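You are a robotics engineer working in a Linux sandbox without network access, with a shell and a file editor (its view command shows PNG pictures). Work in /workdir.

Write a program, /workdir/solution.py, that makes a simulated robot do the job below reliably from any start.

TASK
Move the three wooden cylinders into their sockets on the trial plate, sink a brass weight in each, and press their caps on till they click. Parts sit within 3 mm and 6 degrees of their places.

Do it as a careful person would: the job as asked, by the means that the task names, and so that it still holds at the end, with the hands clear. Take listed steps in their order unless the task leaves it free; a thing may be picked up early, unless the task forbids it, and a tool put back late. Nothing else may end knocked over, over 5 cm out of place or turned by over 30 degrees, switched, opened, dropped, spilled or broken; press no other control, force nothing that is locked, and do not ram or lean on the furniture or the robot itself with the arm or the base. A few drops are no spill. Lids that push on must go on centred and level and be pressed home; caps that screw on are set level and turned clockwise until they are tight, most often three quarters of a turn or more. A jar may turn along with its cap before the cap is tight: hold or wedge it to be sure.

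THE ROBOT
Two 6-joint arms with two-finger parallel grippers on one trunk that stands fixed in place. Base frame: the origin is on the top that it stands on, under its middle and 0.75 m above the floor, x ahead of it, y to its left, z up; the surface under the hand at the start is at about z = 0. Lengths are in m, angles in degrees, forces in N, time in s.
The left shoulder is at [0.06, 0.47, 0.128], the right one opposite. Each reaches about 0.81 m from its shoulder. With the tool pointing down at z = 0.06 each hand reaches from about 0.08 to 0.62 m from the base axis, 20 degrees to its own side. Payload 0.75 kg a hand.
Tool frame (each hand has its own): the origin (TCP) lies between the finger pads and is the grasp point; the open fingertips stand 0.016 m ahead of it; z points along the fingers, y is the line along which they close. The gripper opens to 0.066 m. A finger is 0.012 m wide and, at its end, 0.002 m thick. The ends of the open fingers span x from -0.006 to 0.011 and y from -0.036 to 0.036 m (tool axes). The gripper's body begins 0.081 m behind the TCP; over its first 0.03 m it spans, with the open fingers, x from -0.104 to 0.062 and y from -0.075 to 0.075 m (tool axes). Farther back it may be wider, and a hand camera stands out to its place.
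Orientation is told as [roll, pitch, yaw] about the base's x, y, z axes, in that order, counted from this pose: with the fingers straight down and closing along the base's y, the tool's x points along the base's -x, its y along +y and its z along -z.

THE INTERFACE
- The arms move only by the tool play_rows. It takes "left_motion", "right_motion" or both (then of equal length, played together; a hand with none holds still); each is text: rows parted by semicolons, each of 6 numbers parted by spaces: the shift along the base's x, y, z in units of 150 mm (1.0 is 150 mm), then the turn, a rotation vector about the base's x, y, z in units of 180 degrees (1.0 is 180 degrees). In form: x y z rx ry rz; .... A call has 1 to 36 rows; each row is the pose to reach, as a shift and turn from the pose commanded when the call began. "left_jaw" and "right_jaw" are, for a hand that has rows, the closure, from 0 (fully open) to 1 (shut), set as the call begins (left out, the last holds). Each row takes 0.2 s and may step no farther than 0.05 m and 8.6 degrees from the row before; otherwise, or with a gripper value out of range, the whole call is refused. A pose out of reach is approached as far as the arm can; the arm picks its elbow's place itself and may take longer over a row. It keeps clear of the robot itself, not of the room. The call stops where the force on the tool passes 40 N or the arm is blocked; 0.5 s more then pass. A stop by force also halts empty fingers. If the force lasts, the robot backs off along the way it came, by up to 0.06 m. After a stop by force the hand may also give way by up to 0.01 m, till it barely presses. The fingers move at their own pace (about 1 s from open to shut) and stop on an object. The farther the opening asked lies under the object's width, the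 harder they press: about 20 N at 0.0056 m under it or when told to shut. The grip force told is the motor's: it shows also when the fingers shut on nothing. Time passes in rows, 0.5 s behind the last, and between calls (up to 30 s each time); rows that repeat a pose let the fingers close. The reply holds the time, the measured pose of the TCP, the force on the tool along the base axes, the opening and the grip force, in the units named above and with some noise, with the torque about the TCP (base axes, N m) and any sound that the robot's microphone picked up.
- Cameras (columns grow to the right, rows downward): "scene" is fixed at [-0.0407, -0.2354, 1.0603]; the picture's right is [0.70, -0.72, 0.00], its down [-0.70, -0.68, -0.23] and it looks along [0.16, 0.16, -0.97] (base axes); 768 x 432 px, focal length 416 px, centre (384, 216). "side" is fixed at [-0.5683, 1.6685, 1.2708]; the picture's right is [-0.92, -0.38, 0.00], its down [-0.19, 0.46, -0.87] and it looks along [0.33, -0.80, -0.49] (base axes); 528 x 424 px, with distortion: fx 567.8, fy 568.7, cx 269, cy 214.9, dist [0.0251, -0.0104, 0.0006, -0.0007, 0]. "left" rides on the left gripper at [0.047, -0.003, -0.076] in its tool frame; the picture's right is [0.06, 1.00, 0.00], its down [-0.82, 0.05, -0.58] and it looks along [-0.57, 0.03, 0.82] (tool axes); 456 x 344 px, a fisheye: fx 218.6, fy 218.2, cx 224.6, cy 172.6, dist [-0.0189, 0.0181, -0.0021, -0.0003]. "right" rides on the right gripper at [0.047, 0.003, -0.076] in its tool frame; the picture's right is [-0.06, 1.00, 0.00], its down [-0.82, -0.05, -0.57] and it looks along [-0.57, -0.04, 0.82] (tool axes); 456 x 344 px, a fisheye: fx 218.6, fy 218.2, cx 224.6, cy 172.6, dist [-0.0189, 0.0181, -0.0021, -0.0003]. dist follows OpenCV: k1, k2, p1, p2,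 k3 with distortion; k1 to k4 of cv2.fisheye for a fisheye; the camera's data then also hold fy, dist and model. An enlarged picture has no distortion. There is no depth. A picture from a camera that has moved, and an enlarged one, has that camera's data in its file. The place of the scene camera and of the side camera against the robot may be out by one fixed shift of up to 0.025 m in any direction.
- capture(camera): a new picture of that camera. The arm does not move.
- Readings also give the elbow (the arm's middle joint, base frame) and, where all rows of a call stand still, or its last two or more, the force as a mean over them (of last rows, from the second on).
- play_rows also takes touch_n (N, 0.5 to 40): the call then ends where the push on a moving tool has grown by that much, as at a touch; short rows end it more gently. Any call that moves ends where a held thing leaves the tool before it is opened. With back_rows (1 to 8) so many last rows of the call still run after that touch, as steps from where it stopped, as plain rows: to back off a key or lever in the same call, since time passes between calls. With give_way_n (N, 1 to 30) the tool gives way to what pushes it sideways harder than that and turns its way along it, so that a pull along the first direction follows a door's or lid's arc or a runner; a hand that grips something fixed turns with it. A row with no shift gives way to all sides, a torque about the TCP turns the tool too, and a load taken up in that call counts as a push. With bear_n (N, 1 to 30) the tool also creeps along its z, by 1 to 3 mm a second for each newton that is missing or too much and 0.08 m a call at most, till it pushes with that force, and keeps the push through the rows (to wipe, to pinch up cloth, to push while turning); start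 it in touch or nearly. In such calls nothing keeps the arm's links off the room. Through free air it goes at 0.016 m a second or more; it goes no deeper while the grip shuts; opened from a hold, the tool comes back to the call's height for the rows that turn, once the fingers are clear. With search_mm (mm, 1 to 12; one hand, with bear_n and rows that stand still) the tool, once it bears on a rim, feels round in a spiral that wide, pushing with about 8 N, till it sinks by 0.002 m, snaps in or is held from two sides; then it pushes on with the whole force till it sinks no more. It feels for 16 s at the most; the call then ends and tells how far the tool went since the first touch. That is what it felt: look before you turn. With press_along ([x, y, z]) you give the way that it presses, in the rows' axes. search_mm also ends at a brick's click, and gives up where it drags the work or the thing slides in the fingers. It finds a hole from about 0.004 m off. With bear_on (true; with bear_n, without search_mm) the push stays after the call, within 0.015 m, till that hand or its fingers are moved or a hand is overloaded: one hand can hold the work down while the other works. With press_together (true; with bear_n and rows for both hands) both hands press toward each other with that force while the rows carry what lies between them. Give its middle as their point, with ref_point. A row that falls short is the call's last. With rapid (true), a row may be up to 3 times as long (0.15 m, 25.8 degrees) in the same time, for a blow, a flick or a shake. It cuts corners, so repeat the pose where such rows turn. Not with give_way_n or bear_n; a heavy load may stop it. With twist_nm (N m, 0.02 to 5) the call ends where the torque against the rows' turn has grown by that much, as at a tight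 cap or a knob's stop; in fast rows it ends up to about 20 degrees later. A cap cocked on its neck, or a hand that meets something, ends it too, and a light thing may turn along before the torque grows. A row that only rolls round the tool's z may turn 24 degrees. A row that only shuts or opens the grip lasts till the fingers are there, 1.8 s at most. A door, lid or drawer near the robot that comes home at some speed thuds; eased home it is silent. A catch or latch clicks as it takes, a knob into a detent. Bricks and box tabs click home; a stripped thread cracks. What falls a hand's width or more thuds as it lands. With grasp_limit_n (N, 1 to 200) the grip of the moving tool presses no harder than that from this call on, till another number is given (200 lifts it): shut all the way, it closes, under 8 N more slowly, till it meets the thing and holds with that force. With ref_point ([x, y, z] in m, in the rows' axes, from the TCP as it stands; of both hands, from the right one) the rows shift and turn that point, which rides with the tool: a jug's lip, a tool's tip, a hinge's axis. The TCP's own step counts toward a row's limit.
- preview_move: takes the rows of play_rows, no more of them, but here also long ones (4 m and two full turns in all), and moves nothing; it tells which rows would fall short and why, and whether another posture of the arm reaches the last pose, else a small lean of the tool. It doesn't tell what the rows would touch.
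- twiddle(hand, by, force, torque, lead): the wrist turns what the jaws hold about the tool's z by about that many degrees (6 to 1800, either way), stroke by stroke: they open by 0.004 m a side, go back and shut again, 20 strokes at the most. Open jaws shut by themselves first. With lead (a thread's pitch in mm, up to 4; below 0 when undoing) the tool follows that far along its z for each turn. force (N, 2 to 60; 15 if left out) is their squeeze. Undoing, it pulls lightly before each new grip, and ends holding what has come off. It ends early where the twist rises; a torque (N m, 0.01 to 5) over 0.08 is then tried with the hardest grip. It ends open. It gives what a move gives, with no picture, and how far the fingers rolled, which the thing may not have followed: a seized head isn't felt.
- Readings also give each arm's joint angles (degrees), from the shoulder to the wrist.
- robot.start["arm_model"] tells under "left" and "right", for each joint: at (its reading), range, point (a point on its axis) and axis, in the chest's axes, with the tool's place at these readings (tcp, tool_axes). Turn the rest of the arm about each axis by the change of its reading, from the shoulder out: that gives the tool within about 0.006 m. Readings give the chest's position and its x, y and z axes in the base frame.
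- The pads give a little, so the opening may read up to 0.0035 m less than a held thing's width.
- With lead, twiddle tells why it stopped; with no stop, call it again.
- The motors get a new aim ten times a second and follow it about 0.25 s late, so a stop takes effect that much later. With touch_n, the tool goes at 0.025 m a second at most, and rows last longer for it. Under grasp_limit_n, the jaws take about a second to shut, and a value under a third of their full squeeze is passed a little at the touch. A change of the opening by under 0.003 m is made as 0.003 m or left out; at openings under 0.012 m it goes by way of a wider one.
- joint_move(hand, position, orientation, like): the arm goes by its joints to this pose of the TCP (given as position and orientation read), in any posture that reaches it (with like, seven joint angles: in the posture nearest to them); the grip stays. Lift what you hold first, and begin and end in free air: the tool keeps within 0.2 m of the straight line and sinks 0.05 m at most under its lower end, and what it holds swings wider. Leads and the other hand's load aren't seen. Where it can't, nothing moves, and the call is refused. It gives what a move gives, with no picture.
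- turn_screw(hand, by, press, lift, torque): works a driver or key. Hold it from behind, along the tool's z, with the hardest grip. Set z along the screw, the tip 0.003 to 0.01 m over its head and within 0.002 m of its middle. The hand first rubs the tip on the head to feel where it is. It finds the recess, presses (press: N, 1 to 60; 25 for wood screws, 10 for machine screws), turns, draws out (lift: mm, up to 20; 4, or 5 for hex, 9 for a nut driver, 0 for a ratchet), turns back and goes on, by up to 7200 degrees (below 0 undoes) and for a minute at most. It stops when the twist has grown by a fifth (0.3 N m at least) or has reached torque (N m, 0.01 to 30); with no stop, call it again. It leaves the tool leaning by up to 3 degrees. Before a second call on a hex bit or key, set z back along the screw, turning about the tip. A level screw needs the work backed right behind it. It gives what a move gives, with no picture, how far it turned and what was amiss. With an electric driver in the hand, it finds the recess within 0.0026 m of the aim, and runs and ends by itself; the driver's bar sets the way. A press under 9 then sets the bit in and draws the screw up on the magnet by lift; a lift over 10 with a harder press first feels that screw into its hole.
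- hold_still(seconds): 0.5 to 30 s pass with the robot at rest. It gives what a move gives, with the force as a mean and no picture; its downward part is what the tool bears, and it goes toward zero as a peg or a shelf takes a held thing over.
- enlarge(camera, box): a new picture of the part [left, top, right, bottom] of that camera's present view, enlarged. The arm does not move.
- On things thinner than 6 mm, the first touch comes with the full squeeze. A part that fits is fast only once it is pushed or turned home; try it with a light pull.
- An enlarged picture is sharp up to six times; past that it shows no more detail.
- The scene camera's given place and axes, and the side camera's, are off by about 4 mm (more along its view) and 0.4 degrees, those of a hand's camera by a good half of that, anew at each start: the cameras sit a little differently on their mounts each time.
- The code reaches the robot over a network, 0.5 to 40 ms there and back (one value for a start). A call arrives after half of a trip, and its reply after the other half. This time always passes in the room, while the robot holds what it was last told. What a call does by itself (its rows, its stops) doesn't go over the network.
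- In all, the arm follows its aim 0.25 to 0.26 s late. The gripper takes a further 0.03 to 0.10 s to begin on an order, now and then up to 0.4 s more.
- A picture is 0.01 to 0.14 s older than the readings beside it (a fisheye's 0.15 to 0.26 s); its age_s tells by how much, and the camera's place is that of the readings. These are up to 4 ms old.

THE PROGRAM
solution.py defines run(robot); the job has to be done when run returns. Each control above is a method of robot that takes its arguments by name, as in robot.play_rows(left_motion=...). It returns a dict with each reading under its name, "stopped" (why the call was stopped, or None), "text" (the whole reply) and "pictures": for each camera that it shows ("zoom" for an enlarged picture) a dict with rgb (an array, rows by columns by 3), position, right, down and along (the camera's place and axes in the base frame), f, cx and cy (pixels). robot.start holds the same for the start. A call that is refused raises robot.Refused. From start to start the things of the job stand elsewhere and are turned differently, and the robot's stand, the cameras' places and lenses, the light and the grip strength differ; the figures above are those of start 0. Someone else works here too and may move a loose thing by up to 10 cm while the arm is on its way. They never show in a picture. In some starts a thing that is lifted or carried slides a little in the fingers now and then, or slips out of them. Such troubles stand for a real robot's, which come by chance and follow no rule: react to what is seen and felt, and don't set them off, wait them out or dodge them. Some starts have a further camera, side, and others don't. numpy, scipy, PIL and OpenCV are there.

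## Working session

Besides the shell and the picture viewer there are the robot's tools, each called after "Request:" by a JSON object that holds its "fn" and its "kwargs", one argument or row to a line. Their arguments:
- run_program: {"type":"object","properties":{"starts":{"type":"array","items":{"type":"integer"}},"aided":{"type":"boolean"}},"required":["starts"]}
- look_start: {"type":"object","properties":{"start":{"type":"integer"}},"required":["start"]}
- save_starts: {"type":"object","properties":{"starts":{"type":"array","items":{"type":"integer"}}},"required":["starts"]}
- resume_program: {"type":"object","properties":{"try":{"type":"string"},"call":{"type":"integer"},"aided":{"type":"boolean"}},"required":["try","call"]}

Start 0 reads:
time: 0.0
left_position: [0.2873, 0.0154, 0.2146]
left_orientation: [1.2, 0.7, -0.4]
left_contact_force: [0.4, 0.6, 0.1]
left_ft_torque: [0.08, 0.01, -0.01]
left_opening: 0.066
left_grasp_force: 0.0
left_joint angles: [63.4, 35.6, 0.0, 39.6, 0.1, 106.2, 62.9]
left_elbow: [0.16, 0.271, 0.337]
right_position: [0.3945, -0.4689, 0.2072]
right_orientation: [-0.1, 1.1, 0.2]
right_contact_force: [-1.0, -0.2, 0.1]
right_ft_torque: [-0.01, -0.03, 0.02]
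right_opening: 0.066
right_grasp_force: 0.0
right_joint angles: [0.3, -3.8, 0.0, 98.5, -0.1, 86.5, 0.1]
right_elbow: [0.1, -0.4702, 0.431]
chest position: [0.0001, -0.0001, 0.1279]
chest axes: [[1.0, 0.0, 0.0], [0.0, 1.0, 0.0], [0.0, 0.0, 1.0]]
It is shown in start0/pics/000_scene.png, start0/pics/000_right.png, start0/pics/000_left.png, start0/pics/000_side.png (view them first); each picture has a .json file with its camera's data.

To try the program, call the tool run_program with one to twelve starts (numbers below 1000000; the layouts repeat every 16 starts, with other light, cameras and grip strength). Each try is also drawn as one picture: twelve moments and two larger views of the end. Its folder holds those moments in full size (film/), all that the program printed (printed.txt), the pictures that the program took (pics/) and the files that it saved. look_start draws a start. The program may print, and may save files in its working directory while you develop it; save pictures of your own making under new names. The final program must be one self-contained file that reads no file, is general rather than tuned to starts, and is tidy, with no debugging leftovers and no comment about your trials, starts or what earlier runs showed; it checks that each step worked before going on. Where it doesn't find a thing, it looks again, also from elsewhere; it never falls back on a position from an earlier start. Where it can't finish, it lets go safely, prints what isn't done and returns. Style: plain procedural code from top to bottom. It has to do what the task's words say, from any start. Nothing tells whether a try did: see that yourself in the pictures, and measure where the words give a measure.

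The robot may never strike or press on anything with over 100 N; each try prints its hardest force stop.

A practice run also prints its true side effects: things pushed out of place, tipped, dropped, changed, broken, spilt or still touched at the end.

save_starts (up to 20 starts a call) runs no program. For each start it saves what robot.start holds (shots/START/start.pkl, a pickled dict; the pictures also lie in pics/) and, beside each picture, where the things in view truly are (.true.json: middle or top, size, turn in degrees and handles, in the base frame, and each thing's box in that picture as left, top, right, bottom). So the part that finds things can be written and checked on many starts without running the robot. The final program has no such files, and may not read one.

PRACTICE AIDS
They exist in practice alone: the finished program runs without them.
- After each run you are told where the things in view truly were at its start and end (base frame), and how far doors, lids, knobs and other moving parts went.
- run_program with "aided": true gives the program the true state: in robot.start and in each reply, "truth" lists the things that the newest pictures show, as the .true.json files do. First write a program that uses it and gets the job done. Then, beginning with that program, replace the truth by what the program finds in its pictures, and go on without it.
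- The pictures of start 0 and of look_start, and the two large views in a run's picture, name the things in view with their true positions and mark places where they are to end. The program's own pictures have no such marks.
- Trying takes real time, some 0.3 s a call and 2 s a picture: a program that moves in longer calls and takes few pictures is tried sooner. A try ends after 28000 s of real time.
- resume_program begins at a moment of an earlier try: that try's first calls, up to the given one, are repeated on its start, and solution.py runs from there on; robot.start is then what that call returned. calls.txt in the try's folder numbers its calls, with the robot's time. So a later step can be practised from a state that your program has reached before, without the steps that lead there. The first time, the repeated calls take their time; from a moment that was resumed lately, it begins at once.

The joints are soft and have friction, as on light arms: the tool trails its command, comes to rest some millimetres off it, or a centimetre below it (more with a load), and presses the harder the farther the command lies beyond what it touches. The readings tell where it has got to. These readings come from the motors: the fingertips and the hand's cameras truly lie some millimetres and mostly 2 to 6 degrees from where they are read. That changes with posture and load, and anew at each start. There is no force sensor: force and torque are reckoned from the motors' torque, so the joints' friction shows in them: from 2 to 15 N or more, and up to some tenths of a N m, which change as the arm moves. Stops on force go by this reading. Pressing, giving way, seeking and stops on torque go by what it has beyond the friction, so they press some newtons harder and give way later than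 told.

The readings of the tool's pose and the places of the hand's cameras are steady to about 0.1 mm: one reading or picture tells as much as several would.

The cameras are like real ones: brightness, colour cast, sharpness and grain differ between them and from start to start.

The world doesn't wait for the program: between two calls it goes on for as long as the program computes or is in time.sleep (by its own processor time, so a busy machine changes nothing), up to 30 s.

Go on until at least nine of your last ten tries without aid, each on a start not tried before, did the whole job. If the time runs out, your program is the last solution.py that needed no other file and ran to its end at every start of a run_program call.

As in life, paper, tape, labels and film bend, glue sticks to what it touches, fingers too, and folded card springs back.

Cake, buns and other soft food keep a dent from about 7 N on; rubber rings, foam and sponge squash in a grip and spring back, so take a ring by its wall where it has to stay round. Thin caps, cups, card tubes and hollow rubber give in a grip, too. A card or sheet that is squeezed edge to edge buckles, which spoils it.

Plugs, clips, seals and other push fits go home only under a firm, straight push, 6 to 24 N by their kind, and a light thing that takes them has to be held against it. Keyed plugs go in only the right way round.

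```bash
cd /workdir; ls -laR . | head -50; for f in start0/pics/*.json; do echo $f; cat $f; echo; done; nproc; python3 -c "import cv2,scipy,numpy;print(cv2.__version__,scipy.__version__,numpy.__version__)"
```

```text
.:
total 16
drwxr-xr-x  4 agent agent 4096 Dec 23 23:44 .
drwxr-xr-x 22 root  root  4096 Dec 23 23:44 ..
drwxr-xr-x  2 agent agent 4096 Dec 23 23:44 pics
drwxr-xr-x  3 agent agent 4096 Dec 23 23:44 start0

./pics:
total 8
drwxr-xr-x 2 agent agent 4096 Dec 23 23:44 .
drwxr-xr-x 4 agent agent 4096 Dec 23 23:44 ..

./start0:
total 12
drwxr-xr-x 3 agent agent 4096 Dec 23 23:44 .
drwxr-xr-x 4 agent agent 4096 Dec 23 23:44 ..
drwxr-xr-x 2 agent agent 4096 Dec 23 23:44 pics

./start0/pics:
total 1112
drwxr-xr-x 2 agent agent   4096 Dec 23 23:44 .
drwxr-xr-x 3 agent agent   4096 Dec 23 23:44 ..
-rw-r--r-- 1 agent agent    276 Jan  1  1970 000_left.json
-rw-r--r-- 1 agent agent 226255 Jan  1  1970 000_left.png
-rw-r--r-- 1 agent agent    277 Jan  1  1970 000_right.json
-rw-r--r-- 1 agent agent 167795 Jan  1  1970 000_right.png
-rw-r--r-- 1 agent agent    200 Jan  1  1970 000_scene.json
-rw-r--r-- 1 agent agent 393320 Jan  1  1970 000_scene.png
-rw-r--r-- 1 agent agent    279 Jan  1  1970 000_side.json
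-rw-r--r-- 1 agent agent 316854 Jan  1  1970 000_side.png
start0/pics/000_left.json
{"position": [0.2405, 0.0117, 0.2914], "right": [-0.0521, 0.9984, 0.0206], "down": [0.8236, 0.0313, 0.5663], "along": [0.5647, 0.0465, -0.8239], "f": 218.6, "cx": 224.6, "cy": 172.6, "fy": 218.2, "dist": [-0.0189, 0.0181, -0.0021, -0.0003], "model": "fisheye", "age_s": 0.209}
start0/pics/000_right.json
{"position": [0.349, -0.4666, 0.2837], "right": [0.0565, 0.9984, -0.0039], "down": [0.828, -0.0447, 0.5589], "along": [0.5579, -0.0348, -0.8291], "f": 218.6, "cx": 224.6, "cy": 172.6, "fy": 218.2, "dist": [-0.0189, 0.0181, -0.0021, -0.0003], "model": "fisheye", "age_s": 0.238}
start0/pics/000_scene.json
{"position": [-0.0407, -0.2354, 1.0603], "right": [0.6977, -0.7164, 0.0], "down": [-0.6979, -0.6797, -0.2255], "along": [0.1616, 0.1574, -0.9742], "f": 415.9, "cx": 384.0, "cy": 216.0, "age_s": 0.113}
start0/pics/000_side.json
{"position": [-0.5683, 1.6685, 1.2708], "right": [-0.9235, -0.3837, 0.0], "down": [-0.1897, 0.4565, -0.8693], "along": [0.3335, -0.8028, -0.4943], "f": 567.8, "cx": 269.0, "cy": 214.9, "fy": 568.7, "dist": [0.0251, -0.0104, 0.0006, -0.0007, 0], "model": "radial", "age_s": 0.111}
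2
4.12.0 1.16.1 2.3.5
```

View /workdir/start0/pics/000_scene.png

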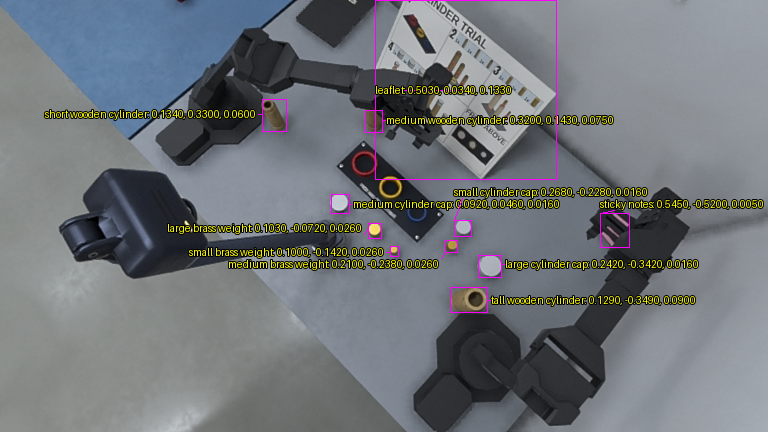

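View /workdir/start0/pics/000_right.png

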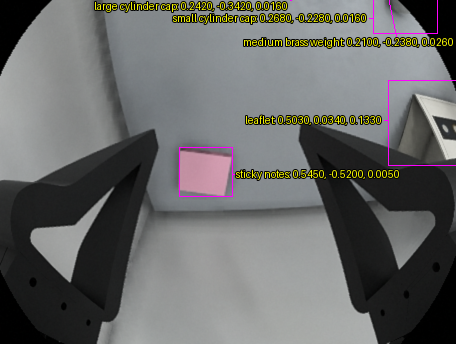

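View /workdir/start0/pics/000_left.png

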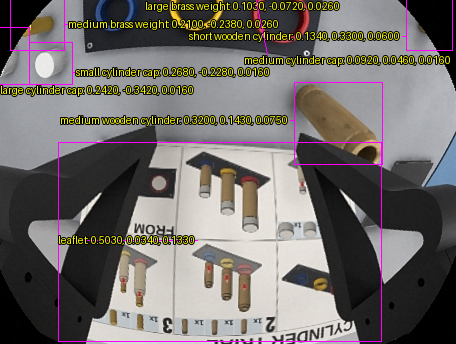

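View /workdir/start0/pics/000_side.png

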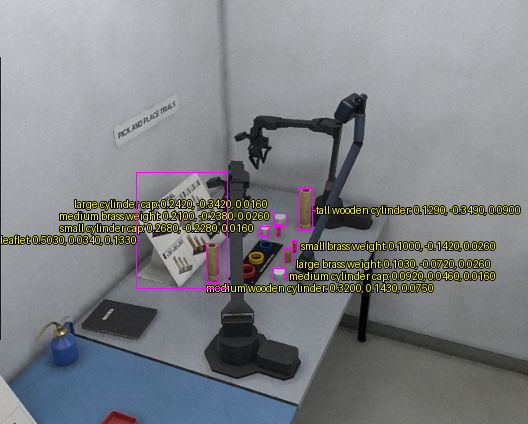

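Request:
{"fn": "save_starts", "kwargs": {
  "starts": [0,1,2,3,4,5,6,7,8,9,10,11,12,13,14,15]
}}

```text
shots/0: start.pkl, pics/000_scene.true.json, pics/000_right.true.json, pics/000_left.true.json, pics/000_side.true.json
shots/1: start.pkl, pics/000_scene.true.json, pics/000_right.true.json, pics/000_left.true.json, pics/000_side.true.json
shots/2: start.pkl, pics/000_scene.true.json, pics/000_right.true.json, pics/000_left.true.json, pics/000_side.true.json
shots/3: start.pkl, pics/000_scene.true.json, pics/000_right.true.json, pics/000_left.true.json, pics/000_side.true.json
shots/4: start.pkl, pics/000_scene.true.json, pics/000_right.true.json, pics/000_left.true.json, pics/000_side.true.json
shots/5: start.pkl, pics/000_scene.true.json, pics/000_right.true.json, pics/000_left.true.json, pics/000_side.true.json
shots/6: start.pkl, pics/000_scene.true.json, pics/000_right.true.json, pics/000_left.true.json, pics/000_side.true.json
shots/7: start.pkl, pics/000_scene.true.json, pics/000_right.true.json, pics/000_left.true.json, pics/000_side.true.json
shots/8: start.pkl, pics/000_scene.true.json, pics/000_right.true.json, pics/000_left.true.json, pics/000_side.true.json
shots/9: start.pkl, pics/000_scene.true.json, pics/000_right.true.json, pics/000_left.true.json, pics/000_side.true.json
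shots/10: start.pkl, pics/000_scene.true.json, pics/000_right.true.json, pics/000_left.true.json, pics/000_side.true.json
shots/11: start.pkl, pics/000_scene.true.json, pics/000_right.true.json, pics/000_left.true.json, pics/000_side.true.json
shots/12: start.pkl, pics/000_scene.true.json, pics/000_right.true.json, pics/000_left.true.json, pics/000_side.true.json
shots/13: start.pkl, pics/000_scene.true.json, pics/000_right.true.json, pics/000_left.true.json, pics/000_side.true.json
shots/14: start.pkl, pics/000_scene.true.json, pics/000_right.true.json, pics/000_left.true.json, pics/000_side.true.json
shots/15: start.pkl, pics/000_scene.true.json, pics/000_right.true.json, pics/000_left.true.json, pics/000_side.true.json
```

```bash
cd /workdir; ls shots/0 shots/0/pics; cat shots/0/pics/000_scene.true.json; echo; python3 -c "
import pickle
s=pickle.load(open('shots/0/start.pkl','rb'))
for k,v in s.items():
    if k=='pictures':
        for c,p in v.items(): print(c,{a:(b if a!='rgb' else b.shape) for a,b in p.items()})
    else: print(k,v)
"
```

```text
shots/0:
pics
start.pkl

shots/0/pics:
000_left.json
000_left.png
000_left.true.json
000_right.json
000_right.png
000_right.true.json
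000_scene.json
000_scene.png
000_scene.true.json
000_side.json
000_side.png
000_side.true.json
{"time_s": 0.0, "things": [{"name": "tall wooden cylinder", "centre": [0.129, -0.349, 0.09], "size": [0.052, 0.052, 0.18], "yaw": -64.0, "tilt": 0, "foot_top_z": [0.0, 0.18], "box": [450, 287, 487, 312]}, {"name": "large brass weight", "centre": [0.103, -0.072, 0.026], "size": [0.03, 0.03, 0.051], "yaw": -41.0, "tilt": 0, "foot_top_z": [0.0, 0.051], "box": [368, 223, 381, 238]}, {"name": "medium wooden cylinder", "centre": [0.32, 0.143, 0.075], "size": [0.044, 0.044, 0.15], "yaw": 144.0, "tilt": 0, "foot_top_z": [0.0, 0.15], "box": [365, 110, 382, 132]}, {"name": "medium brass weight", "centre": [0.21, -0.238, 0.026], "size": [0.024, 0.024, 0.051], "yaw": -126.0, "tilt": 0, "foot_top_z": [0.0, 0.051], "box": [445, 240, 457, 252]}, {"name": "short wooden cylinder", "centre": [0.134, 0.33, 0.06], "size": [0.036, 0.036, 0.12], "yaw": 67.0, "tilt": 0, "foot_top_z": [0.0, 0.12], "box": [262, 99, 286, 131]}, {"name": "small brass weight", "centre": [0.1, -0.142, 0.026], "size": [0.018, 0.018, 0.051], "yaw": -132.0, "tilt": 0, "foot_top_z": [0.0, 0.051], "box": [390, 246, 398, 256]}, {"name": "large cylinder cap", "centre": [0.242, -0.342, 0.016], "size": [0.053, 0.053, 0.032], "yaw": 7.0, "tilt": 0, "foot_top_z": [0.0, 0.032], "box": [478, 255, 501, 277]}, {"name": "medium cylinder cap", "centre": [0.092, 0.046, 0.016], "size": [0.045, 0.045, 0.032], "yaw": -11.0, "tilt": 0, "foot_top_z": [0.0, 0.032], "box": [331, 194, 349, 213]}, {"name": "small cylinder cap", "centre": [0.268, -0.228, 0.016], "size": [0.037, 0.037, 0.032], "yaw": 144.0, "tilt": 0, "foot_top_z": [0.0, 0.032], "box": [454, 220, 471, 236]}, {"name": "leaflet", "centre": [0.503, 0.034, 0.133], "size": [0.42, 0.193, 0.265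], "yaw": -91.0, "tilt": 0, "foot_top_z": [0.0, 0.265], "box": [375, 0, 556, 179]}, {"name": "sticky notes", "centre": [0.545, -0.52, 0.005], "size": [0.076, 0.076, 0.01], "yaw": -102.0, "tilt": 0, "foot_top_z": [0.0, 0.01], "box": [600, 213, 629, 247]}]}
stopped None
text time: 0.0
left_position: [0.2873, 0.0154, 0.2146]
left_orientation: [1.2, 0.7, -0.4]
left_contact_force: [0.4, 0.6, 0.1]
left_ft_torque: [0.08, 0.01, -0.01]
left_opening: 0.066
left_grasp_force: 0.0
left_joint angles: [63.4, 35.6, 0.0, 39.6, 0.1, 106.2, 62.9]
left_elbow: [0.16, 0.271, 0.337]
right_position: [0.3945, -0.4689, 0.2072]
right_orientation: [-0.1, 1.1, 0.2]
right_contact_force: [-1.0, -0.2, 0.1]
right_ft_torque: [-0.01, -0.03, 0.02]
right_opening: 0.066
right_grasp_force: 0.0
right_joint angles: [0.3, -3.8, 0.0, 98.5, -0.1, 86.5, 0.1]
right_elbow: [0.1, -0.4702, 0.431]
chest position: [0.0001, -0.0001, 0.1279]
chest axes: [[1.0, 0.0, 0.0], [0.0, 1.0, 0.0], [0.0, 0.0, 1.0]]
time 0.0
left_position [0.2873, 0.0154, 0.2146]
left_orientation [1.2, 0.7, -0.4]
left_contact_force [0.4, 0.6, 0.1]
left_ft_torque [0.08, 0.01, -0.01]
left_opening 0.066
left_grasp_force 0.0
left_joint angles [63.4, 35.6, 0.0, 39.6, 0.1, 106.2, 62.9]
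left_elbow [0.16, 0.271, 0.337]
right_position [0.3945, -0.4689, 0.2072]
right_orientation [-0.1, 1.1, 0.2]
right_contact_force [-1.0, -0.2, 0.1]
right_ft_torque [-0.01, -0.03, 0.02]
right_opening 0.066
right_grasp_force 0.0
right_joint angles [0.3, -3.8, 0.0, 98.5, -0.1, 86.5, 0.1]
right_elbow [0.1, -0.4702, 0.431]
chest position [0.0001, -0.0001, 0.1279]
chest axes [[1.0, 0.0, 0.0], [0.0, 1.0, 0.0], [0.0, 0.0, 1.0]]
scene {'position': array([-0.0407, -0.2354,  1.0603]), 'right': array([ 0.6977, -0.7164,  0.    ]), 'down': array([-0.6979, -0.6797, -0.2255]), 'along': array([ 0.1616,  0.1574, -0.9742]), 'f': 415.9, 'cx': 384.0, 'cy': 216.0, 'age_s': 0.113, 'rgb': (432, 768, 3)}
right {'position': array([ 0.349 , -0.4666,  0.2837]), 'right': array([ 0.0565,  0.9984, -0.0039]), 'down': array([ 0.828 , -0.0447,  0.5589]), 'along': array([ 0.5579, -0.0348, -0.8291]), 'f': 218.6, 'cx': 224.6, 'cy': 172.6, 'fy': 218.2, 'dist': array([-0.0189,  0.0181, -0.0021, -0.0003]), 'model': 'fisheye', 'age_s': 0.238, 'rgb': (344, 456, 3)}
left {'position': array([0.2405, 0.0117, 0.2914]), 'right': array([-0.0521,  0.9984,  0.0206]), 'down': array([0.8236, 0.0313, 0.5663]), 'along': array([ 0.5647,  0.0465, -0.8239]), 'f': 218.6, 'cx': 224.6, 'cy': 172.6, 'fy': 218.2, 'dist': array([-0.0189,  0.0181, -0.0021, -0.0003]), 'model': 'fisheye', 'age_s': 0.209, 'rgb': (344, 456, 3)}
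side {'position': array([-0.5683,  1.6685,  1.2708]), 'right': array([-0.9235, -0.3837,  0.    ]), 'down': array([-0.1897,  0.4565, -0.8693]), 'along': array([ 0.3335, -0.8028, -0.4943]), 'f': 567.8, 'cx': 269.0, 'cy': 214.9, 'fy': 568.7, 'dist': array([ 0.0251, -0.0104,  0.0006, -0.0007,  0.    ]), 'model': 'radial', 'age_s': 0.111, 'rgb': (424, 528, 3)}
arm_model {'left': {'at': [63.4, 35.57, 0.0, 39.59, 0.11, 106.24, 62.94], 'range': [[-175.0, 175.0], [-104.0, 70.0], [0.0, 0.0], [2.0, 178.0], [-175.0, 175.0], [-105.0, 126.0], [-175.0, 175.0]], 'point': [[0.06, 0.47, -0.048], [0.06, 0.47, 0.0], [0.06, 0.47, 0.0], [0.1598, 0.2707, 0.2094], [0.2464, 0.0978, 0.2607], [0.2896, 0.0114, 0.2863], [0.2883, 0.0135, 0.1816]], 'axis': [[0.0, 0.0, -1.0], [0.8942, 0.4477, 0.0], [0.0, 0.0, 0.0], [0.8942, 0.4477, 0.0], [-0.4328, 0.8643, -0.2562], [0.8944, 0.4473, -0.0018], [0.0125, -0.0209, 0.9997]], 'slides': [False, False, False, False, False, False, False], 'tcp': [0.2872, 0.0155, 0.0866], 'tool_axes': [[-0.9999, 0.0076, 0.0118], [0.0079, 0.9998, 0.0208], [-0.0117, 0.0209, -0.9997]]}, 'right': {'at': [0.29, -3.79, 0.0, 98.47, -0.12, 86.51, 0.08], 'range': [[-175.0, 175.0], [-104.0, 70.0], [0.0, 0.0], [2.0, 178.0], [-175.0, 175.0], [-105.0, 126.0], [-175.0, 175.0]], 'point': [[0.06, -0.47, -0.048], [0.06, -0.47, 0.0], [0.06, -0.47, 0.0], [0.0996, -0.4698, 0.3033], [0.2989, -0.4688, 0.287], [0.3986, -0.4683, 0.2788], [0.3964, -0.4686, 0.1741]], 'axis': [[0.0, 0.0, 1.0], [-0.005, 1.0, 0.0], [0.0, 0.0, 0.0], [-0.005, 1.0, 0.0], [0.9967, 0.005, -0.0816], [-0.0052, 1.0, -0.0022], [-0.0207, -0.0023, -0.9998]], 'slides': [False, False, False, False, False, False, False], 'tcp': [0.3945, -0.4688, 0.0791], 'tool_axes': [[-0.9998, -0.003, 0.0199], [-0.003, 1.0, -0.0022], [-0.0199, -0.0023, -0.9998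]]}}
```

```bash
cd /workdir; mkdir -p dev tmp; cat > dev/common.py <<'E'
import pickle, json, glob, numpy as np, cv2
def load(s):
    return pickle.load(open(f'/workdir/shots/{s}/start.pkl','rb'))
def truth(s):
    T={}
    for f in glob.glob(f'/workdir/shots/{s}/pics/*.true.json'):
        for t in json.load(open(f))['things']: T[t['name']]=t
    return T
E
cd dev; python3 -c "
from common import *
for s in range(16):
    d=load(s); T=truth(s)
    print('==',s,d['left_position'],d['right_position'],d['arm_model']['left']['point'][1],d['chest position'],list(d['pictures']),d['pictures']['scene']['position'],d['pictures']['scene']['f'],d['pictures']['scene']['rgb'].shape,d['pictures']['left']['rgb'].shape,d['pictures']['left']['f'])
    for n in sorted(T): print('   ',n,T[n]['centre'],T[n]['size'],T[n]['yaw'],{k:v for k,v in T[n].items() if k not in('name','centre','size','yaw','box','foot_top_z','tilt')})
for k in range(4):
  ims=[cv2.resize(load(s)['pictures']['scene']['rgb'],(768,432)) for s in range(4*k,4*k+4)]
  cv2.imwrite(f'../tmp/sc{k}.png',np.vstack([np.hstack(ims[:2]),np.hstack(ims[2:])])[:,:,::-1])
"
```

```text
== 0 [0.2873, 0.0154, 0.2146] [0.3945, -0.4689, 0.2072] [0.06, 0.47, 0.0] [0.0001, -0.0001, 0.1279] ['scene', 'right', 'left', 'side'] [-0.0407 -0.2354  1.0603] 415.9 (432, 768, 3) (344, 456, 3) 218.6
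    large brass weight [0.103, -0.072, 0.026] [0.03, 0.03, 0.051] -41.0 {}
    large cylinder cap [0.242, -0.342, 0.016] [0.053, 0.053, 0.032] 7.0 {}
    leaflet [0.503, 0.034, 0.133] [0.42, 0.193, 0.265] -91.0 {}
    medium brass weight [0.21, -0.238, 0.026] [0.024, 0.024, 0.051] -126.0 {}
    medium cylinder cap [0.092, 0.046, 0.016] [0.045, 0.045, 0.032] -11.0 {}
    medium wooden cylinder [0.32, 0.143, 0.075] [0.044, 0.044, 0.15] 144.0 {}
    short wooden cylinder [0.134, 0.33, 0.06] [0.036, 0.036, 0.12] 67.0 {}
    small brass weight [0.1, -0.142, 0.026] [0.018, 0.018, 0.051] -132.0 {}
    small cylinder cap [0.268, -0.228, 0.016] [0.037, 0.037, 0.032] 144.0 {}
    sticky notes [0.545, -0.52, 0.005] [0.076, 0.076, 0.01] -102.0 {}
    tall wooden cylinder [0.129, -0.349, 0.09] [0.052, 0.052, 0.18] -64.0 {}
== 1 [0.275, 0.0878, 0.2769] [0.3197, -0.1472, 0.2165] [0.06, 0.47, 0.0] [0.0002, 0.0001, 0.1282] ['scene', 'right', 'left', 'side'] [ 0.3421 -0.0825  1.3615] 593.5 (432, 768, 3) (344, 456, 3) 218.6
    large brass weight [0.292, 0.081, 0.026] [0.03, 0.03, 0.051] 106.0 {}
    large cylinder cap [0.15, -0.283, 0.016] [0.053, 0.053, 0.032] -159.0 {}
    leaflet [0.506, -0.003, 0.133] [0.42, 0.193, 0.265] -88.0 {}
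    medium brass weight [0.384, -0.284, 0.026] [0.024, 0.024, 0.051] 19.0 {}
    medium cylinder cap [-0.015, 0.199, 0.016] [0.045, 0.045, 0.032] 78.0 {}
    medium wooden cylinder [0.225, 0.258, 0.075] [0.044, 0.044, 0.15] -36.0 {}
    short wooden cylinder [0.356, 0.311, 0.06] [0.036, 0.036, 0.12] -57.0 {}
    small brass weight [0.071, -0.188, 0.026] [0.018, 0.018, 0.051] -111.0 {}
    small cylinder cap [0.006, -0.15, 0.016] [0.037, 0.037, 0.032] 34.0 {}
    tall wooden cylinder [0.3, -0.245, 0.09] [0.052, 0.052, 0.18] 148.0 {}
== 2 [0.3169, 0.1583, 0.2675] [0.3276, -0.1276, 0.2158] [0.06, 0.47, 0.0] [0.0001, 0.0001, 0.1279] ['scene', 'right', 'left', 'side'] [-0.0391 -0.0212  1.0801] 593.5 (432, 768, 3) (344, 456, 3) 218.6
    large brass weight [0.405, 0.346, 0.026] [0.03, 0.03, 0.051] -65.0 {}
    large cylinder cap [0.132, -0.003, 0.016] [0.053, 0.053, 0.032] -21.0 {}
    leaflet [0.486, -0.014, 0.133] [0.42, 0.193, 0.265] -96.0 {}
    medium brass weight [0.01, -0.325, 0.026] [0.024, 0.024, 0.051] 33.0 {}
    medium cylinder cap [0.314, 0.271, 0.016] [0.045, 0.045, 0.032] -92.0 {}
    medium wooden cylinder [0.05, 0.189, 0.075] [0.044, 0.044, 0.15] 143.0 {}
    short wooden cylinder [0.163, 0.298, 0.06] [0.036, 0.036, 0.12] -142.0 {}
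    small brass weight [0.326, -0.365, 0.026] [0.018, 0.018, 0.051] -106.0 {}
    small cylinder cap [0.322, -0.239, 0.016] [0.037, 0.037, 0.032] -178.0 {}
    tall wooden cylinder [0.189, -0.136, 0.09] [0.052, 0.052, 0.18] 24.0 {}
== 3 [0.3964, 0.472, 0.2937] [0.3157, -0.3225, 0.2981] [0.06, 0.47, 0.0] [0.0, 0.0, 0.1279] ['scene', 'right', 'left', 'side'] [-0.2036  0.0536  1.0436] 560.3 (432, 768, 3) (344, 456, 3) 218.6
    large brass weight [0.201, 0.29, 0.026] [0.03, 0.03, 0.051] 10.0 {}
    large cylinder cap [0.108, -0.281, 0.016] [0.053, 0.053, 0.032] -22.0 {}
    leaflet [0.567, -0.1, 0.133] [0.42, 0.193, 0.265] -88.0 {}
    medium brass weight [0.425, -0.202, 0.026] [0.024, 0.024, 0.051] -148.0 {}
    medium cylinder cap [0.341, 0.253, 0.016] [0.045, 0.045, 0.032] 145.0 {}
    medium wooden cylinder [0.409, -0.071, 0.075] [0.044, 0.044, 0.15] 19.0 {}
    notebook [0.605, 0.48, 0.007] [0.155, 0.21, 0.013] -84.0 {}
    oil can [0.645, 0.721, 0.093] [0.186, 0.078, 0.186] -75.0 {'handles': [[0.668, 0.632, 0.06]]}
    short wooden cylinder [0.426, 0.283, 0.06] [0.036, 0.036, 0.12] 92.0 {}
    small brass weight [0.435, -0.158, 0.026] [0.018, 0.018, 0.051] 21.0 {}
    small cylinder cap [0.19, -0.347, 0.016] [0.037, 0.037, 0.032] 79.0 {}
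    tall wooden cylinder [0.323, -0.375, 0.09] [0.052, 0.052, 0.18] 158.0 {}
== 4 [0.3401, 0.093, 0.2155] [0.3434, -0.2387, 0.2502] [0.06, 0.47, 0.0] [0.0, 0.0001, 0.1279] ['scene', 'right', 'left', 'side'] [-0.0068  0.134   1.0163] 516.4 (432, 768, 3) (344, 456, 3) 218.6
    large brass weight [0.336, 0.271, 0.026] [0.03, 0.03, 0.051] -46.0 {}
    large cylinder cap [0.196, 0.056, 0.016] [0.053, 0.053, 0.032] 69.0 {}
    leaflet [0.584, -0.096, 0.133] [0.42, 0.193, 0.265] -87.0 {}
    medium brass weight [0.475, -0.363, 0.026] [0.024, 0.024, 0.051] 104.0 {}
    medium cylinder cap [0.108, 0.074, 0.016] [0.045, 0.045, 0.032] -43.0 {}
    medium wooden cylinder [0.379, 0.19, 0.075] [0.044, 0.044, 0.15] 84.0 {}
    short wooden cylinder [0.482, 0.193, 0.06] [0.036, 0.036, 0.12] 178.0 {}
    small brass weight [0.37, -0.244, 0.026] [0.018, 0.018, 0.051] -167.0 {}
    small cylinder cap [0.385, -0.487, 0.016] [0.037, 0.037, 0.032] 75.0 {}
    tall wooden cylinder [0.219, -0.16, 0.09] [0.052, 0.052, 0.18] -123.0 {}
== 5 [0.3948, 0.4693, 0.2022] [0.2981, -0.2951, 0.3439] [0.06, 0.47, 0.0] [-0.0001, 0.0001, 0.1282] ['scene', 'right', 'left', 'side'] [0.0591 0.0976 1.0936] 524.6 (432, 768, 3) (344, 456, 3) 218.6
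    large brass weight [0.265, 0.219, 0.026] [0.03, 0.03, 0.051] 24.0 {}
    large cylinder cap [0.412, -0.35, 0.016] [0.053, 0.053, 0.032] 165.0 {}
    medium brass weight [0.281, -0.266, 0.026] [0.024, 0.024, 0.051] 167.0 {}
    medium cylinder cap [0.422, 0.024, 0.016] [0.045, 0.045, 0.032] 109.0 {}
    medium wooden cylinder [0.173, -0.024, 0.075] [0.044, 0.044, 0.15] 127.0 {}
    notebook [0.605, 0.43, 0.007] [0.155, 0.21, 0.013] -84.0 {}
    oil can [0.645, 0.67, 0.093] [0.186, 0.078, 0.186] -75.0 {'handles': [[0.669, 0.582, 0.06]]}
    scrap tray [0.335, 0.83, 0.013] [0.11, 0.085, 0.026] -90.0 {}
    short wooden cylinder [0.392, 0.113, 0.06] [0.036, 0.036, 0.12] -100.0 {}
    small brass weight [0.31, -0.308, 0.026] [0.018, 0.018, 0.051] 109.0 {}
    small cylinder cap [0.451, -0.175, 0.016] [0.037, 0.037, 0.032] 4.0 {}
    tall wooden cylinder [0.242, -0.398, 0.09] [0.052, 0.052, 0.18] -1.0 {}
== 6 [0.344, 0.0771, 0.2153] [0.2924, -0.1997, 0.3099] [0.06, 0.47, 0.0] [-0.0001, -0.0001, 0.128] ['scene', 'right', 'left', 'side'] [-0.0843  0.0528  1.0838] 443.7 (432, 768, 3) (344, 456, 3) 218.6
    large brass weight [0.418, 0.042, 0.026] [0.03, 0.03, 0.051] 149.0 {}
    large cylinder cap [0.438, -0.171, 0.016] [0.053, 0.053, 0.032] -25.0 {}
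    leaflet [0.6, -0.005, 0.133] [0.42, 0.193, 0.265] -91.0 {}
    medium brass weight [0.158, -0.306, 0.026] [0.024, 0.024, 0.051] -130.0 {}
    medium cylinder cap [0.287, 0.341, 0.016] [0.045, 0.045, 0.032] -135.0 {}
    medium wooden cylinder [0.405, 0.167, 0.075] [0.044, 0.044, 0.15] 179.0 {}
    short wooden cylinder [0.068, 0.121, 0.06] [0.036, 0.036, 0.12] 158.0 {}
    small brass weight [0.337, -0.218, 0.026] [0.018, 0.018, 0.051] -109.0 {}
    small cylinder cap [0.342, -0.482, 0.016] [0.037, 0.037, 0.032] -36.0 {}
    tall wooden cylinder [0.132, -0.021, 0.09] [0.052, 0.052, 0.18] -130.0 {}
== 7 [0.3489, 0.0458, 0.2145] [0.3038, -0.2889, 0.3231] [0.06, 0.47, 0.0] [0.0001, 0.0001, 0.128] ['scene', 'right', 'left', 'side'] [ 0.0382 -0.009   1.0963] 353.4 (432, 768, 3) (344, 456, 3) 218.6
    large brass weight [0.24, 0.168, 0.026] [0.03, 0.03, 0.051] -110.0 {}
    large cylinder cap [0.338, -0.335, 0.016] [0.053, 0.053, 0.032] 169.0 {}
    leaflet [0.596, -0.027, 0.133] [0.42, 0.193, 0.265] -90.0 {}
    medium brass weight [0.148, 0.035, 0.026] [0.024, 0.024, 0.051] -24.0 {}
    medium cylinder cap [0.451, 0.024, 0.016] [0.045, 0.045, 0.032] -67.0 {}
    medium wooden cylinder [0.423, 0.215, 0.075] [0.044, 0.044, 0.15] 23.0 {}
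    short wooden cylinder [0.172, 0.341, 0.06] [0.036, 0.036, 0.12] 49.0 {}
    small brass weight [0.279, -0.319, 0.026] [0.018, 0.018, 0.051] -107.0 {}
    small cylinder cap [0.153, -0.266, 0.016] [0.037, 0.037, 0.032] -180.0 {}
    tall wooden cylinder [0.325, -0.448, 0.09] [0.052, 0.052, 0.18] 11.0 {}
== 8 [0.3728, 0.1882, 0.2162] [0.321, -0.1465, 0.2165] [0.06, 0.47, 0.0] [-0.0001, -0.0001, 0.128] ['scene', 'right', 'left', 'side'] [0.3887 0.1514 1.0335] 412.4 (432, 768, 3) (344, 456, 3) 218.6
    large brass weight [0.457, 0.314, 0.026] [0.03, 0.03, 0.051] -101.0 {}
    large cylinder cap [0.285, -0.373, 0.016] [0.053, 0.053, 0.032] -150.0 {}
    leaflet [0.556, 0.011, 0.133] [0.42, 0.193, 0.265] -90.0 {}
    medium brass weight [0.389, -0.199, 0.026] [0.024, 0.024, 0.051] -79.0 {}
    medium cylinder cap [0.175, 0.14, 0.016] [0.045, 0.045, 0.032] -82.0 {}
    medium wooden cylinder [0.302, 0.305, 0.075] [0.044, 0.044, 0.15] 93.0 {}
    notebook [0.555, 0.53, 0.007] [0.155, 0.21, 0.013] -84.0 {}
    short wooden cylinder [0.166, 0.315, 0.06] [0.036, 0.036, 0.12] 20.0 {}
    small brass weight [0.332, -0.199, 0.026] [0.018, 0.018, 0.051] -155.0 {}
    small cylinder cap [0.092, -0.296, 0.016] [0.037, 0.037, 0.032] -173.0 {}
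    tall wooden cylinder [0.378, -0.023, 0.09] [0.052, 0.052, 0.18] -143.0 {}
== 9 [0.3368, 0.1046, 0.2152] [0.3164, -0.1562, 0.2169] [0.06, 0.47, 0.0] [-0.0, -0.0, 0.1279] ['scene', 'right', 'left', 'side'] [ 0.2721 -0.2287  1.0742] 356.4 (432, 768, 3) (344, 456, 3) 218.6
    large brass weight [0.212, 0.158, 0.026] [0.03, 0.03, 0.051] 54.0 {}
    large cylinder cap [0.407, -0.149, 0.016] [0.053, 0.053, 0.032] 158.0 {}
    leaflet [0.566, -0.116, 0.133] [0.42, 0.193, 0.265] -86.0 {}
    medium brass weight [0.293, -0.489, 0.026] [0.024, 0.024, 0.051] 29.0 {}
    medium cylinder cap [0.205, 0.356, 0.016] [0.045, 0.045, 0.032] -19.0 {}
    medium wooden cylinder [0.288, 0.228, 0.075] [0.044, 0.044, 0.15] 63.0 {}
    short wooden cylinder [0.342, 0.354, 0.06] [0.036, 0.036, 0.12] 67.0 {}
    small brass weight [0.31, -0.217, 0.026] [0.018, 0.018, 0.051] -40.0 {}
    small cylinder cap [0.279, -0.276, 0.016] [0.037, 0.037, 0.032] -49.0 {}
    tall wooden cylinder [0.272, -0.377, 0.09] [0.052, 0.052, 0.18] -37.0 {}
== 10 [0.3387, 0.0973, 0.2156] [0.3646, -0.2019, 0.2162] [0.06, 0.47, 0.0] [0.0001, -0.0, 0.1279] ['scene', 'right', 'left', 'side'] [-0.1006 -0.1483  1.025 ] 469.8 (432, 768, 3) (344, 456, 3) 218.6
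    large brass weight [0.303, 0.407, 0.026] [0.03, 0.03, 0.051] -125.0 {}
    large cylinder cap [0.146, -0.341, 0.016] [0.053, 0.053, 0.032] 71.0 {}
    leaflet [0.554, -0.021, 0.133] [0.42, 0.193, 0.265] -88.0 {}
    medium brass weight [0.122, -0.268, 0.026] [0.024, 0.024, 0.051] -111.0 {}
    medium cylinder cap [0.148, 0.147, 0.016] [0.045, 0.045, 0.032] 65.0 {}
    medium wooden cylinder [0.364, 0.158, 0.075] [0.044, 0.044, 0.15] 133.0 {}
    short wooden cylinder [0.206, 0.232, 0.06] [0.036, 0.036, 0.12] 132.0 {}
    small brass weight [0.309, -0.208, 0.026] [0.018, 0.018, 0.051] -17.0 {}
    small cylinder cap [0.325, -0.294, 0.016] [0.037, 0.037, 0.032] -56.0 {}
    sticky notes [0.595, -0.47, 0.005] [0.076, 0.076, 0.01] -102.0 {}
    tall wooden cylinder [0.397, -0.129, 0.09] [0.052, 0.052, 0.18] 130.0 {}
== 11 [0.2875, 0.0073, 0.2145] [0.4026, -0.3536, 0.2175] [0.06, 0.47, 0.0] [-0.0001, 0.0001, 0.128] ['scene', 'right', 'left', 'side'] [-0.0213  0.0298  1.0227] 546.9 (432, 768, 3) (344, 456, 3) 218.6
    large brass weight [0.229, 0.141, 0.026] [0.03, 0.03, 0.051] 137.0 {}
    large cylinder cap [0.239, -0.311, 0.016] [0.053, 0.053, 0.032] -64.0 {}
    leaflet [0.52, -0.112, 0.133] [0.42, 0.193, 0.265] -90.0 {}
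    medium brass weight [0.265, -0.233, 0.026] [0.024, 0.024, 0.051] 125.0 {}
    medium cylinder cap [0.108, -0.011, 0.016] [0.045, 0.045, 0.032] 143.0 {}
    medium wooden cylinder [0.315, 0.131, 0.075] [0.044, 0.044, 0.15] -14.0 {}
    short wooden cylinder [0.278, 0.205, 0.06] [0.036, 0.036, 0.12] 155.0 {}
    small brass weight [0.405, -0.449, 0.026] [0.018, 0.018, 0.051] -21.0 {}
    small cylinder cap [0.355, -0.33, 0.016] [0.037, 0.037, 0.032] 91.0 {}
    sticky notes [0.595, -0.57, 0.005] [0.076, 0.076, 0.01] -102.0 {}
    tall wooden cylinder [0.175, -0.183, 0.09] [0.052, 0.052, 0.18] -30.0 {}
== 12 [0.3407, 0.0908, 0.2153] [0.3111, -0.1662, 0.2393] [0.06, 0.47, 0.0] [0.0002, -0.0001, 0.128] ['scene', 'right', 'left', 'side'] [-0.0524 -0.2311  0.9745] 422.3 (432, 768, 3) (344, 456, 3) 218.6
    large brass weight [0.435, 0.08, 0.026] [0.03, 0.03, 0.051] 58.0 {}
    large cylinder cap [0.061, -0.171, 0.016] [0.053, 0.053, 0.032] -91.0 {}
    leaflet [0.614, -0.045, 0.133] [0.42, 0.193, 0.265] -91.0 {}
    medium brass weight [0.418, -0.118, 0.026] [0.024, 0.024, 0.051] 65.0 {}
    medium cylinder cap [0.361, 0.255, 0.016] [0.045, 0.045, 0.032] -50.0 {}
    medium wooden cylinder [0.21, 0.187, 0.075] [0.044, 0.044, 0.15] 59.0 {}
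    short wooden cylinder [0.196, 0.006, 0.06] [0.036, 0.036, 0.12] 68.0 {}
    small brass weight [0.405, -0.258, 0.026] [0.018, 0.018, 0.051] 144.0 {}
    small cylinder cap [0.421, -0.046, 0.016] [0.037, 0.037, 0.032] 41.0 {}
    tall wooden cylinder [0.226, -0.105, 0.09] [0.052, 0.052, 0.18] 111.0 {}
== 13 [0.343, 0.083, 0.2374] [0.3919, -0.2461, 0.2168] [0.06, 0.47, 0.0] [0.0001, 0.0001, 0.1282] ['scene', 'right', 'left', 'side'] [0.1731 0.236  1.4076] 593.5 (432, 768, 3) (344, 456, 3) 218.6
    large brass weight [0.515, 0.272, 0.026] [0.03, 0.03, 0.051] -108.0 {}
    large cylinder cap [0.383, -0.205, 0.016] [0.053, 0.053, 0.032] -33.0 {}
    leaflet [0.606, -0.044, 0.133] [0.42, 0.193, 0.265] -91.0 {}
    medium brass weight [0.201, -0.479, 0.026] [0.024, 0.024, 0.051] -122.0 {}
    medium cylinder cap [0.202, -0.081, 0.016] [0.045, 0.045, 0.032] -20.0 {}
    medium wooden cylinder [0.183, 0.11, 0.075] [0.044, 0.044, 0.15] -141.0 {}
    short wooden cylinder [0.312, 0.229, 0.06] [0.036, 0.036, 0.12] 87.0 {}
    small brass weight [0.347, -0.398, 0.026] [0.018, 0.018, 0.051] 70.0 {}
    small cylinder cap [0.12, -0.136, 0.016] [0.037, 0.037, 0.032] -159.0 {}
    sticky notes [0.645, -0.52, 0.005] [0.076, 0.076, 0.01] -102.0 {}
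    tall wooden cylinder [0.353, -0.322, 0.09] [0.052, 0.052, 0.18] 124.0 {}
== 14 [0.2859, 0.0222, 0.2154] [0.3918, -0.32, 0.2172] [0.06, 0.47, 0.0] [0.0001, 0.0002, 0.1279] ['scene', 'right', 'left', 'side'] [-0.1338 -0.0797  0.9919] 537.4 (432, 768, 3) (344, 456, 3) 218.6
    large brass weight [0.089, 0.168, 0.026] [0.03, 0.03, 0.051] 0.0 {}
    large cylinder cap [0.194, -0.409, 0.016] [0.053, 0.053, 0.032] 133.0 {}
    leaflet [0.493, 0.052, 0.133] [0.42, 0.193, 0.265] -88.0 {}
    medium brass weight [0.248, -0.221, 0.026] [0.024, 0.024, 0.051] -42.0 {}
    medium cylinder cap [0.328, 0.092, 0.016] [0.045, 0.045, 0.032] -58.0 {}
    medium wooden cylinder [0.241, 0.194, 0.075] [0.044, 0.044, 0.15] -80.0 {}
    short wooden cylinder [0.119, 0.227, 0.06] [0.036, 0.036, 0.12] -45.0 {}
    small brass weight [0.427, -0.322, 0.026] [0.018, 0.018, 0.051] -145.0 {}
    small cylinder cap [0.339, -0.092, 0.016] [0.037, 0.037, 0.032] 89.0 {}
    sticky notes [0.545, -0.52, 0.005] [0.076, 0.076, 0.01] -102.0 {}
    tall wooden cylinder [0.082, -0.287, 0.09] [0.052, 0.052, 0.18] -32.0 {}
== 15 [0.3946, 0.4682, 0.2019] [0.2816, -0.3103, 0.3329] [0.06, 0.47, 0.0] [-0.0002, 0.0, 0.1278] ['scene', 'right', 'left', 'side'] [ 0.1191 -0.0627  1.146 ] 364.6 (432, 768, 3) (344, 456, 3) 218.6
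    large brass weight [0.24, 0.026, 0.026] [0.03, 0.03, 0.051] 24.0 {}
    large cylinder cap [0.161, -0.238, 0.016] [0.053, 0.053, 0.032] 174.0 {}
    leaflet [0.39, -0.011, 0.133] [0.42, 0.193, 0.265] -94.0 {}
    medium brass weight [0.226, -0.444, 0.026] [0.024, 0.024, 0.051] -161.0 {}
    medium cylinder cap [0.08, 0.249, 0.016] [0.045, 0.045, 0.032] -120.0 {}
    medium wooden cylinder [0.2, -0.091, 0.075] [0.044, 0.044, 0.15] -47.0 {}
    notebook [0.405, 0.48, 0.007] [0.155, 0.21, 0.013] -84.0 {}
    oil can [0.445, 0.72, 0.093] [0.186, 0.078, 0.186] -75.0 {'handles': [[0.469, 0.632, 0.06]]}
    short wooden cylinder [0.169, 0.264, 0.06] [0.036, 0.036, 0.12] 102.0 {}
    small brass weight [0.28, -0.296, 0.026] [0.018, 0.018, 0.051] 148.0 {}
    small cylinder cap [0.082, -0.259, 0.016] [0.037, 0.037, 0.032] -51.0 {}
    sticky notes [0.445, -0.52, 0.005] [0.076, 0.076, 0.01] -102.0 {}
    tall wooden cylinder [0.191, -0.326, 0.09] [0.052, 0.052, 0.18] -75.0 {}
```

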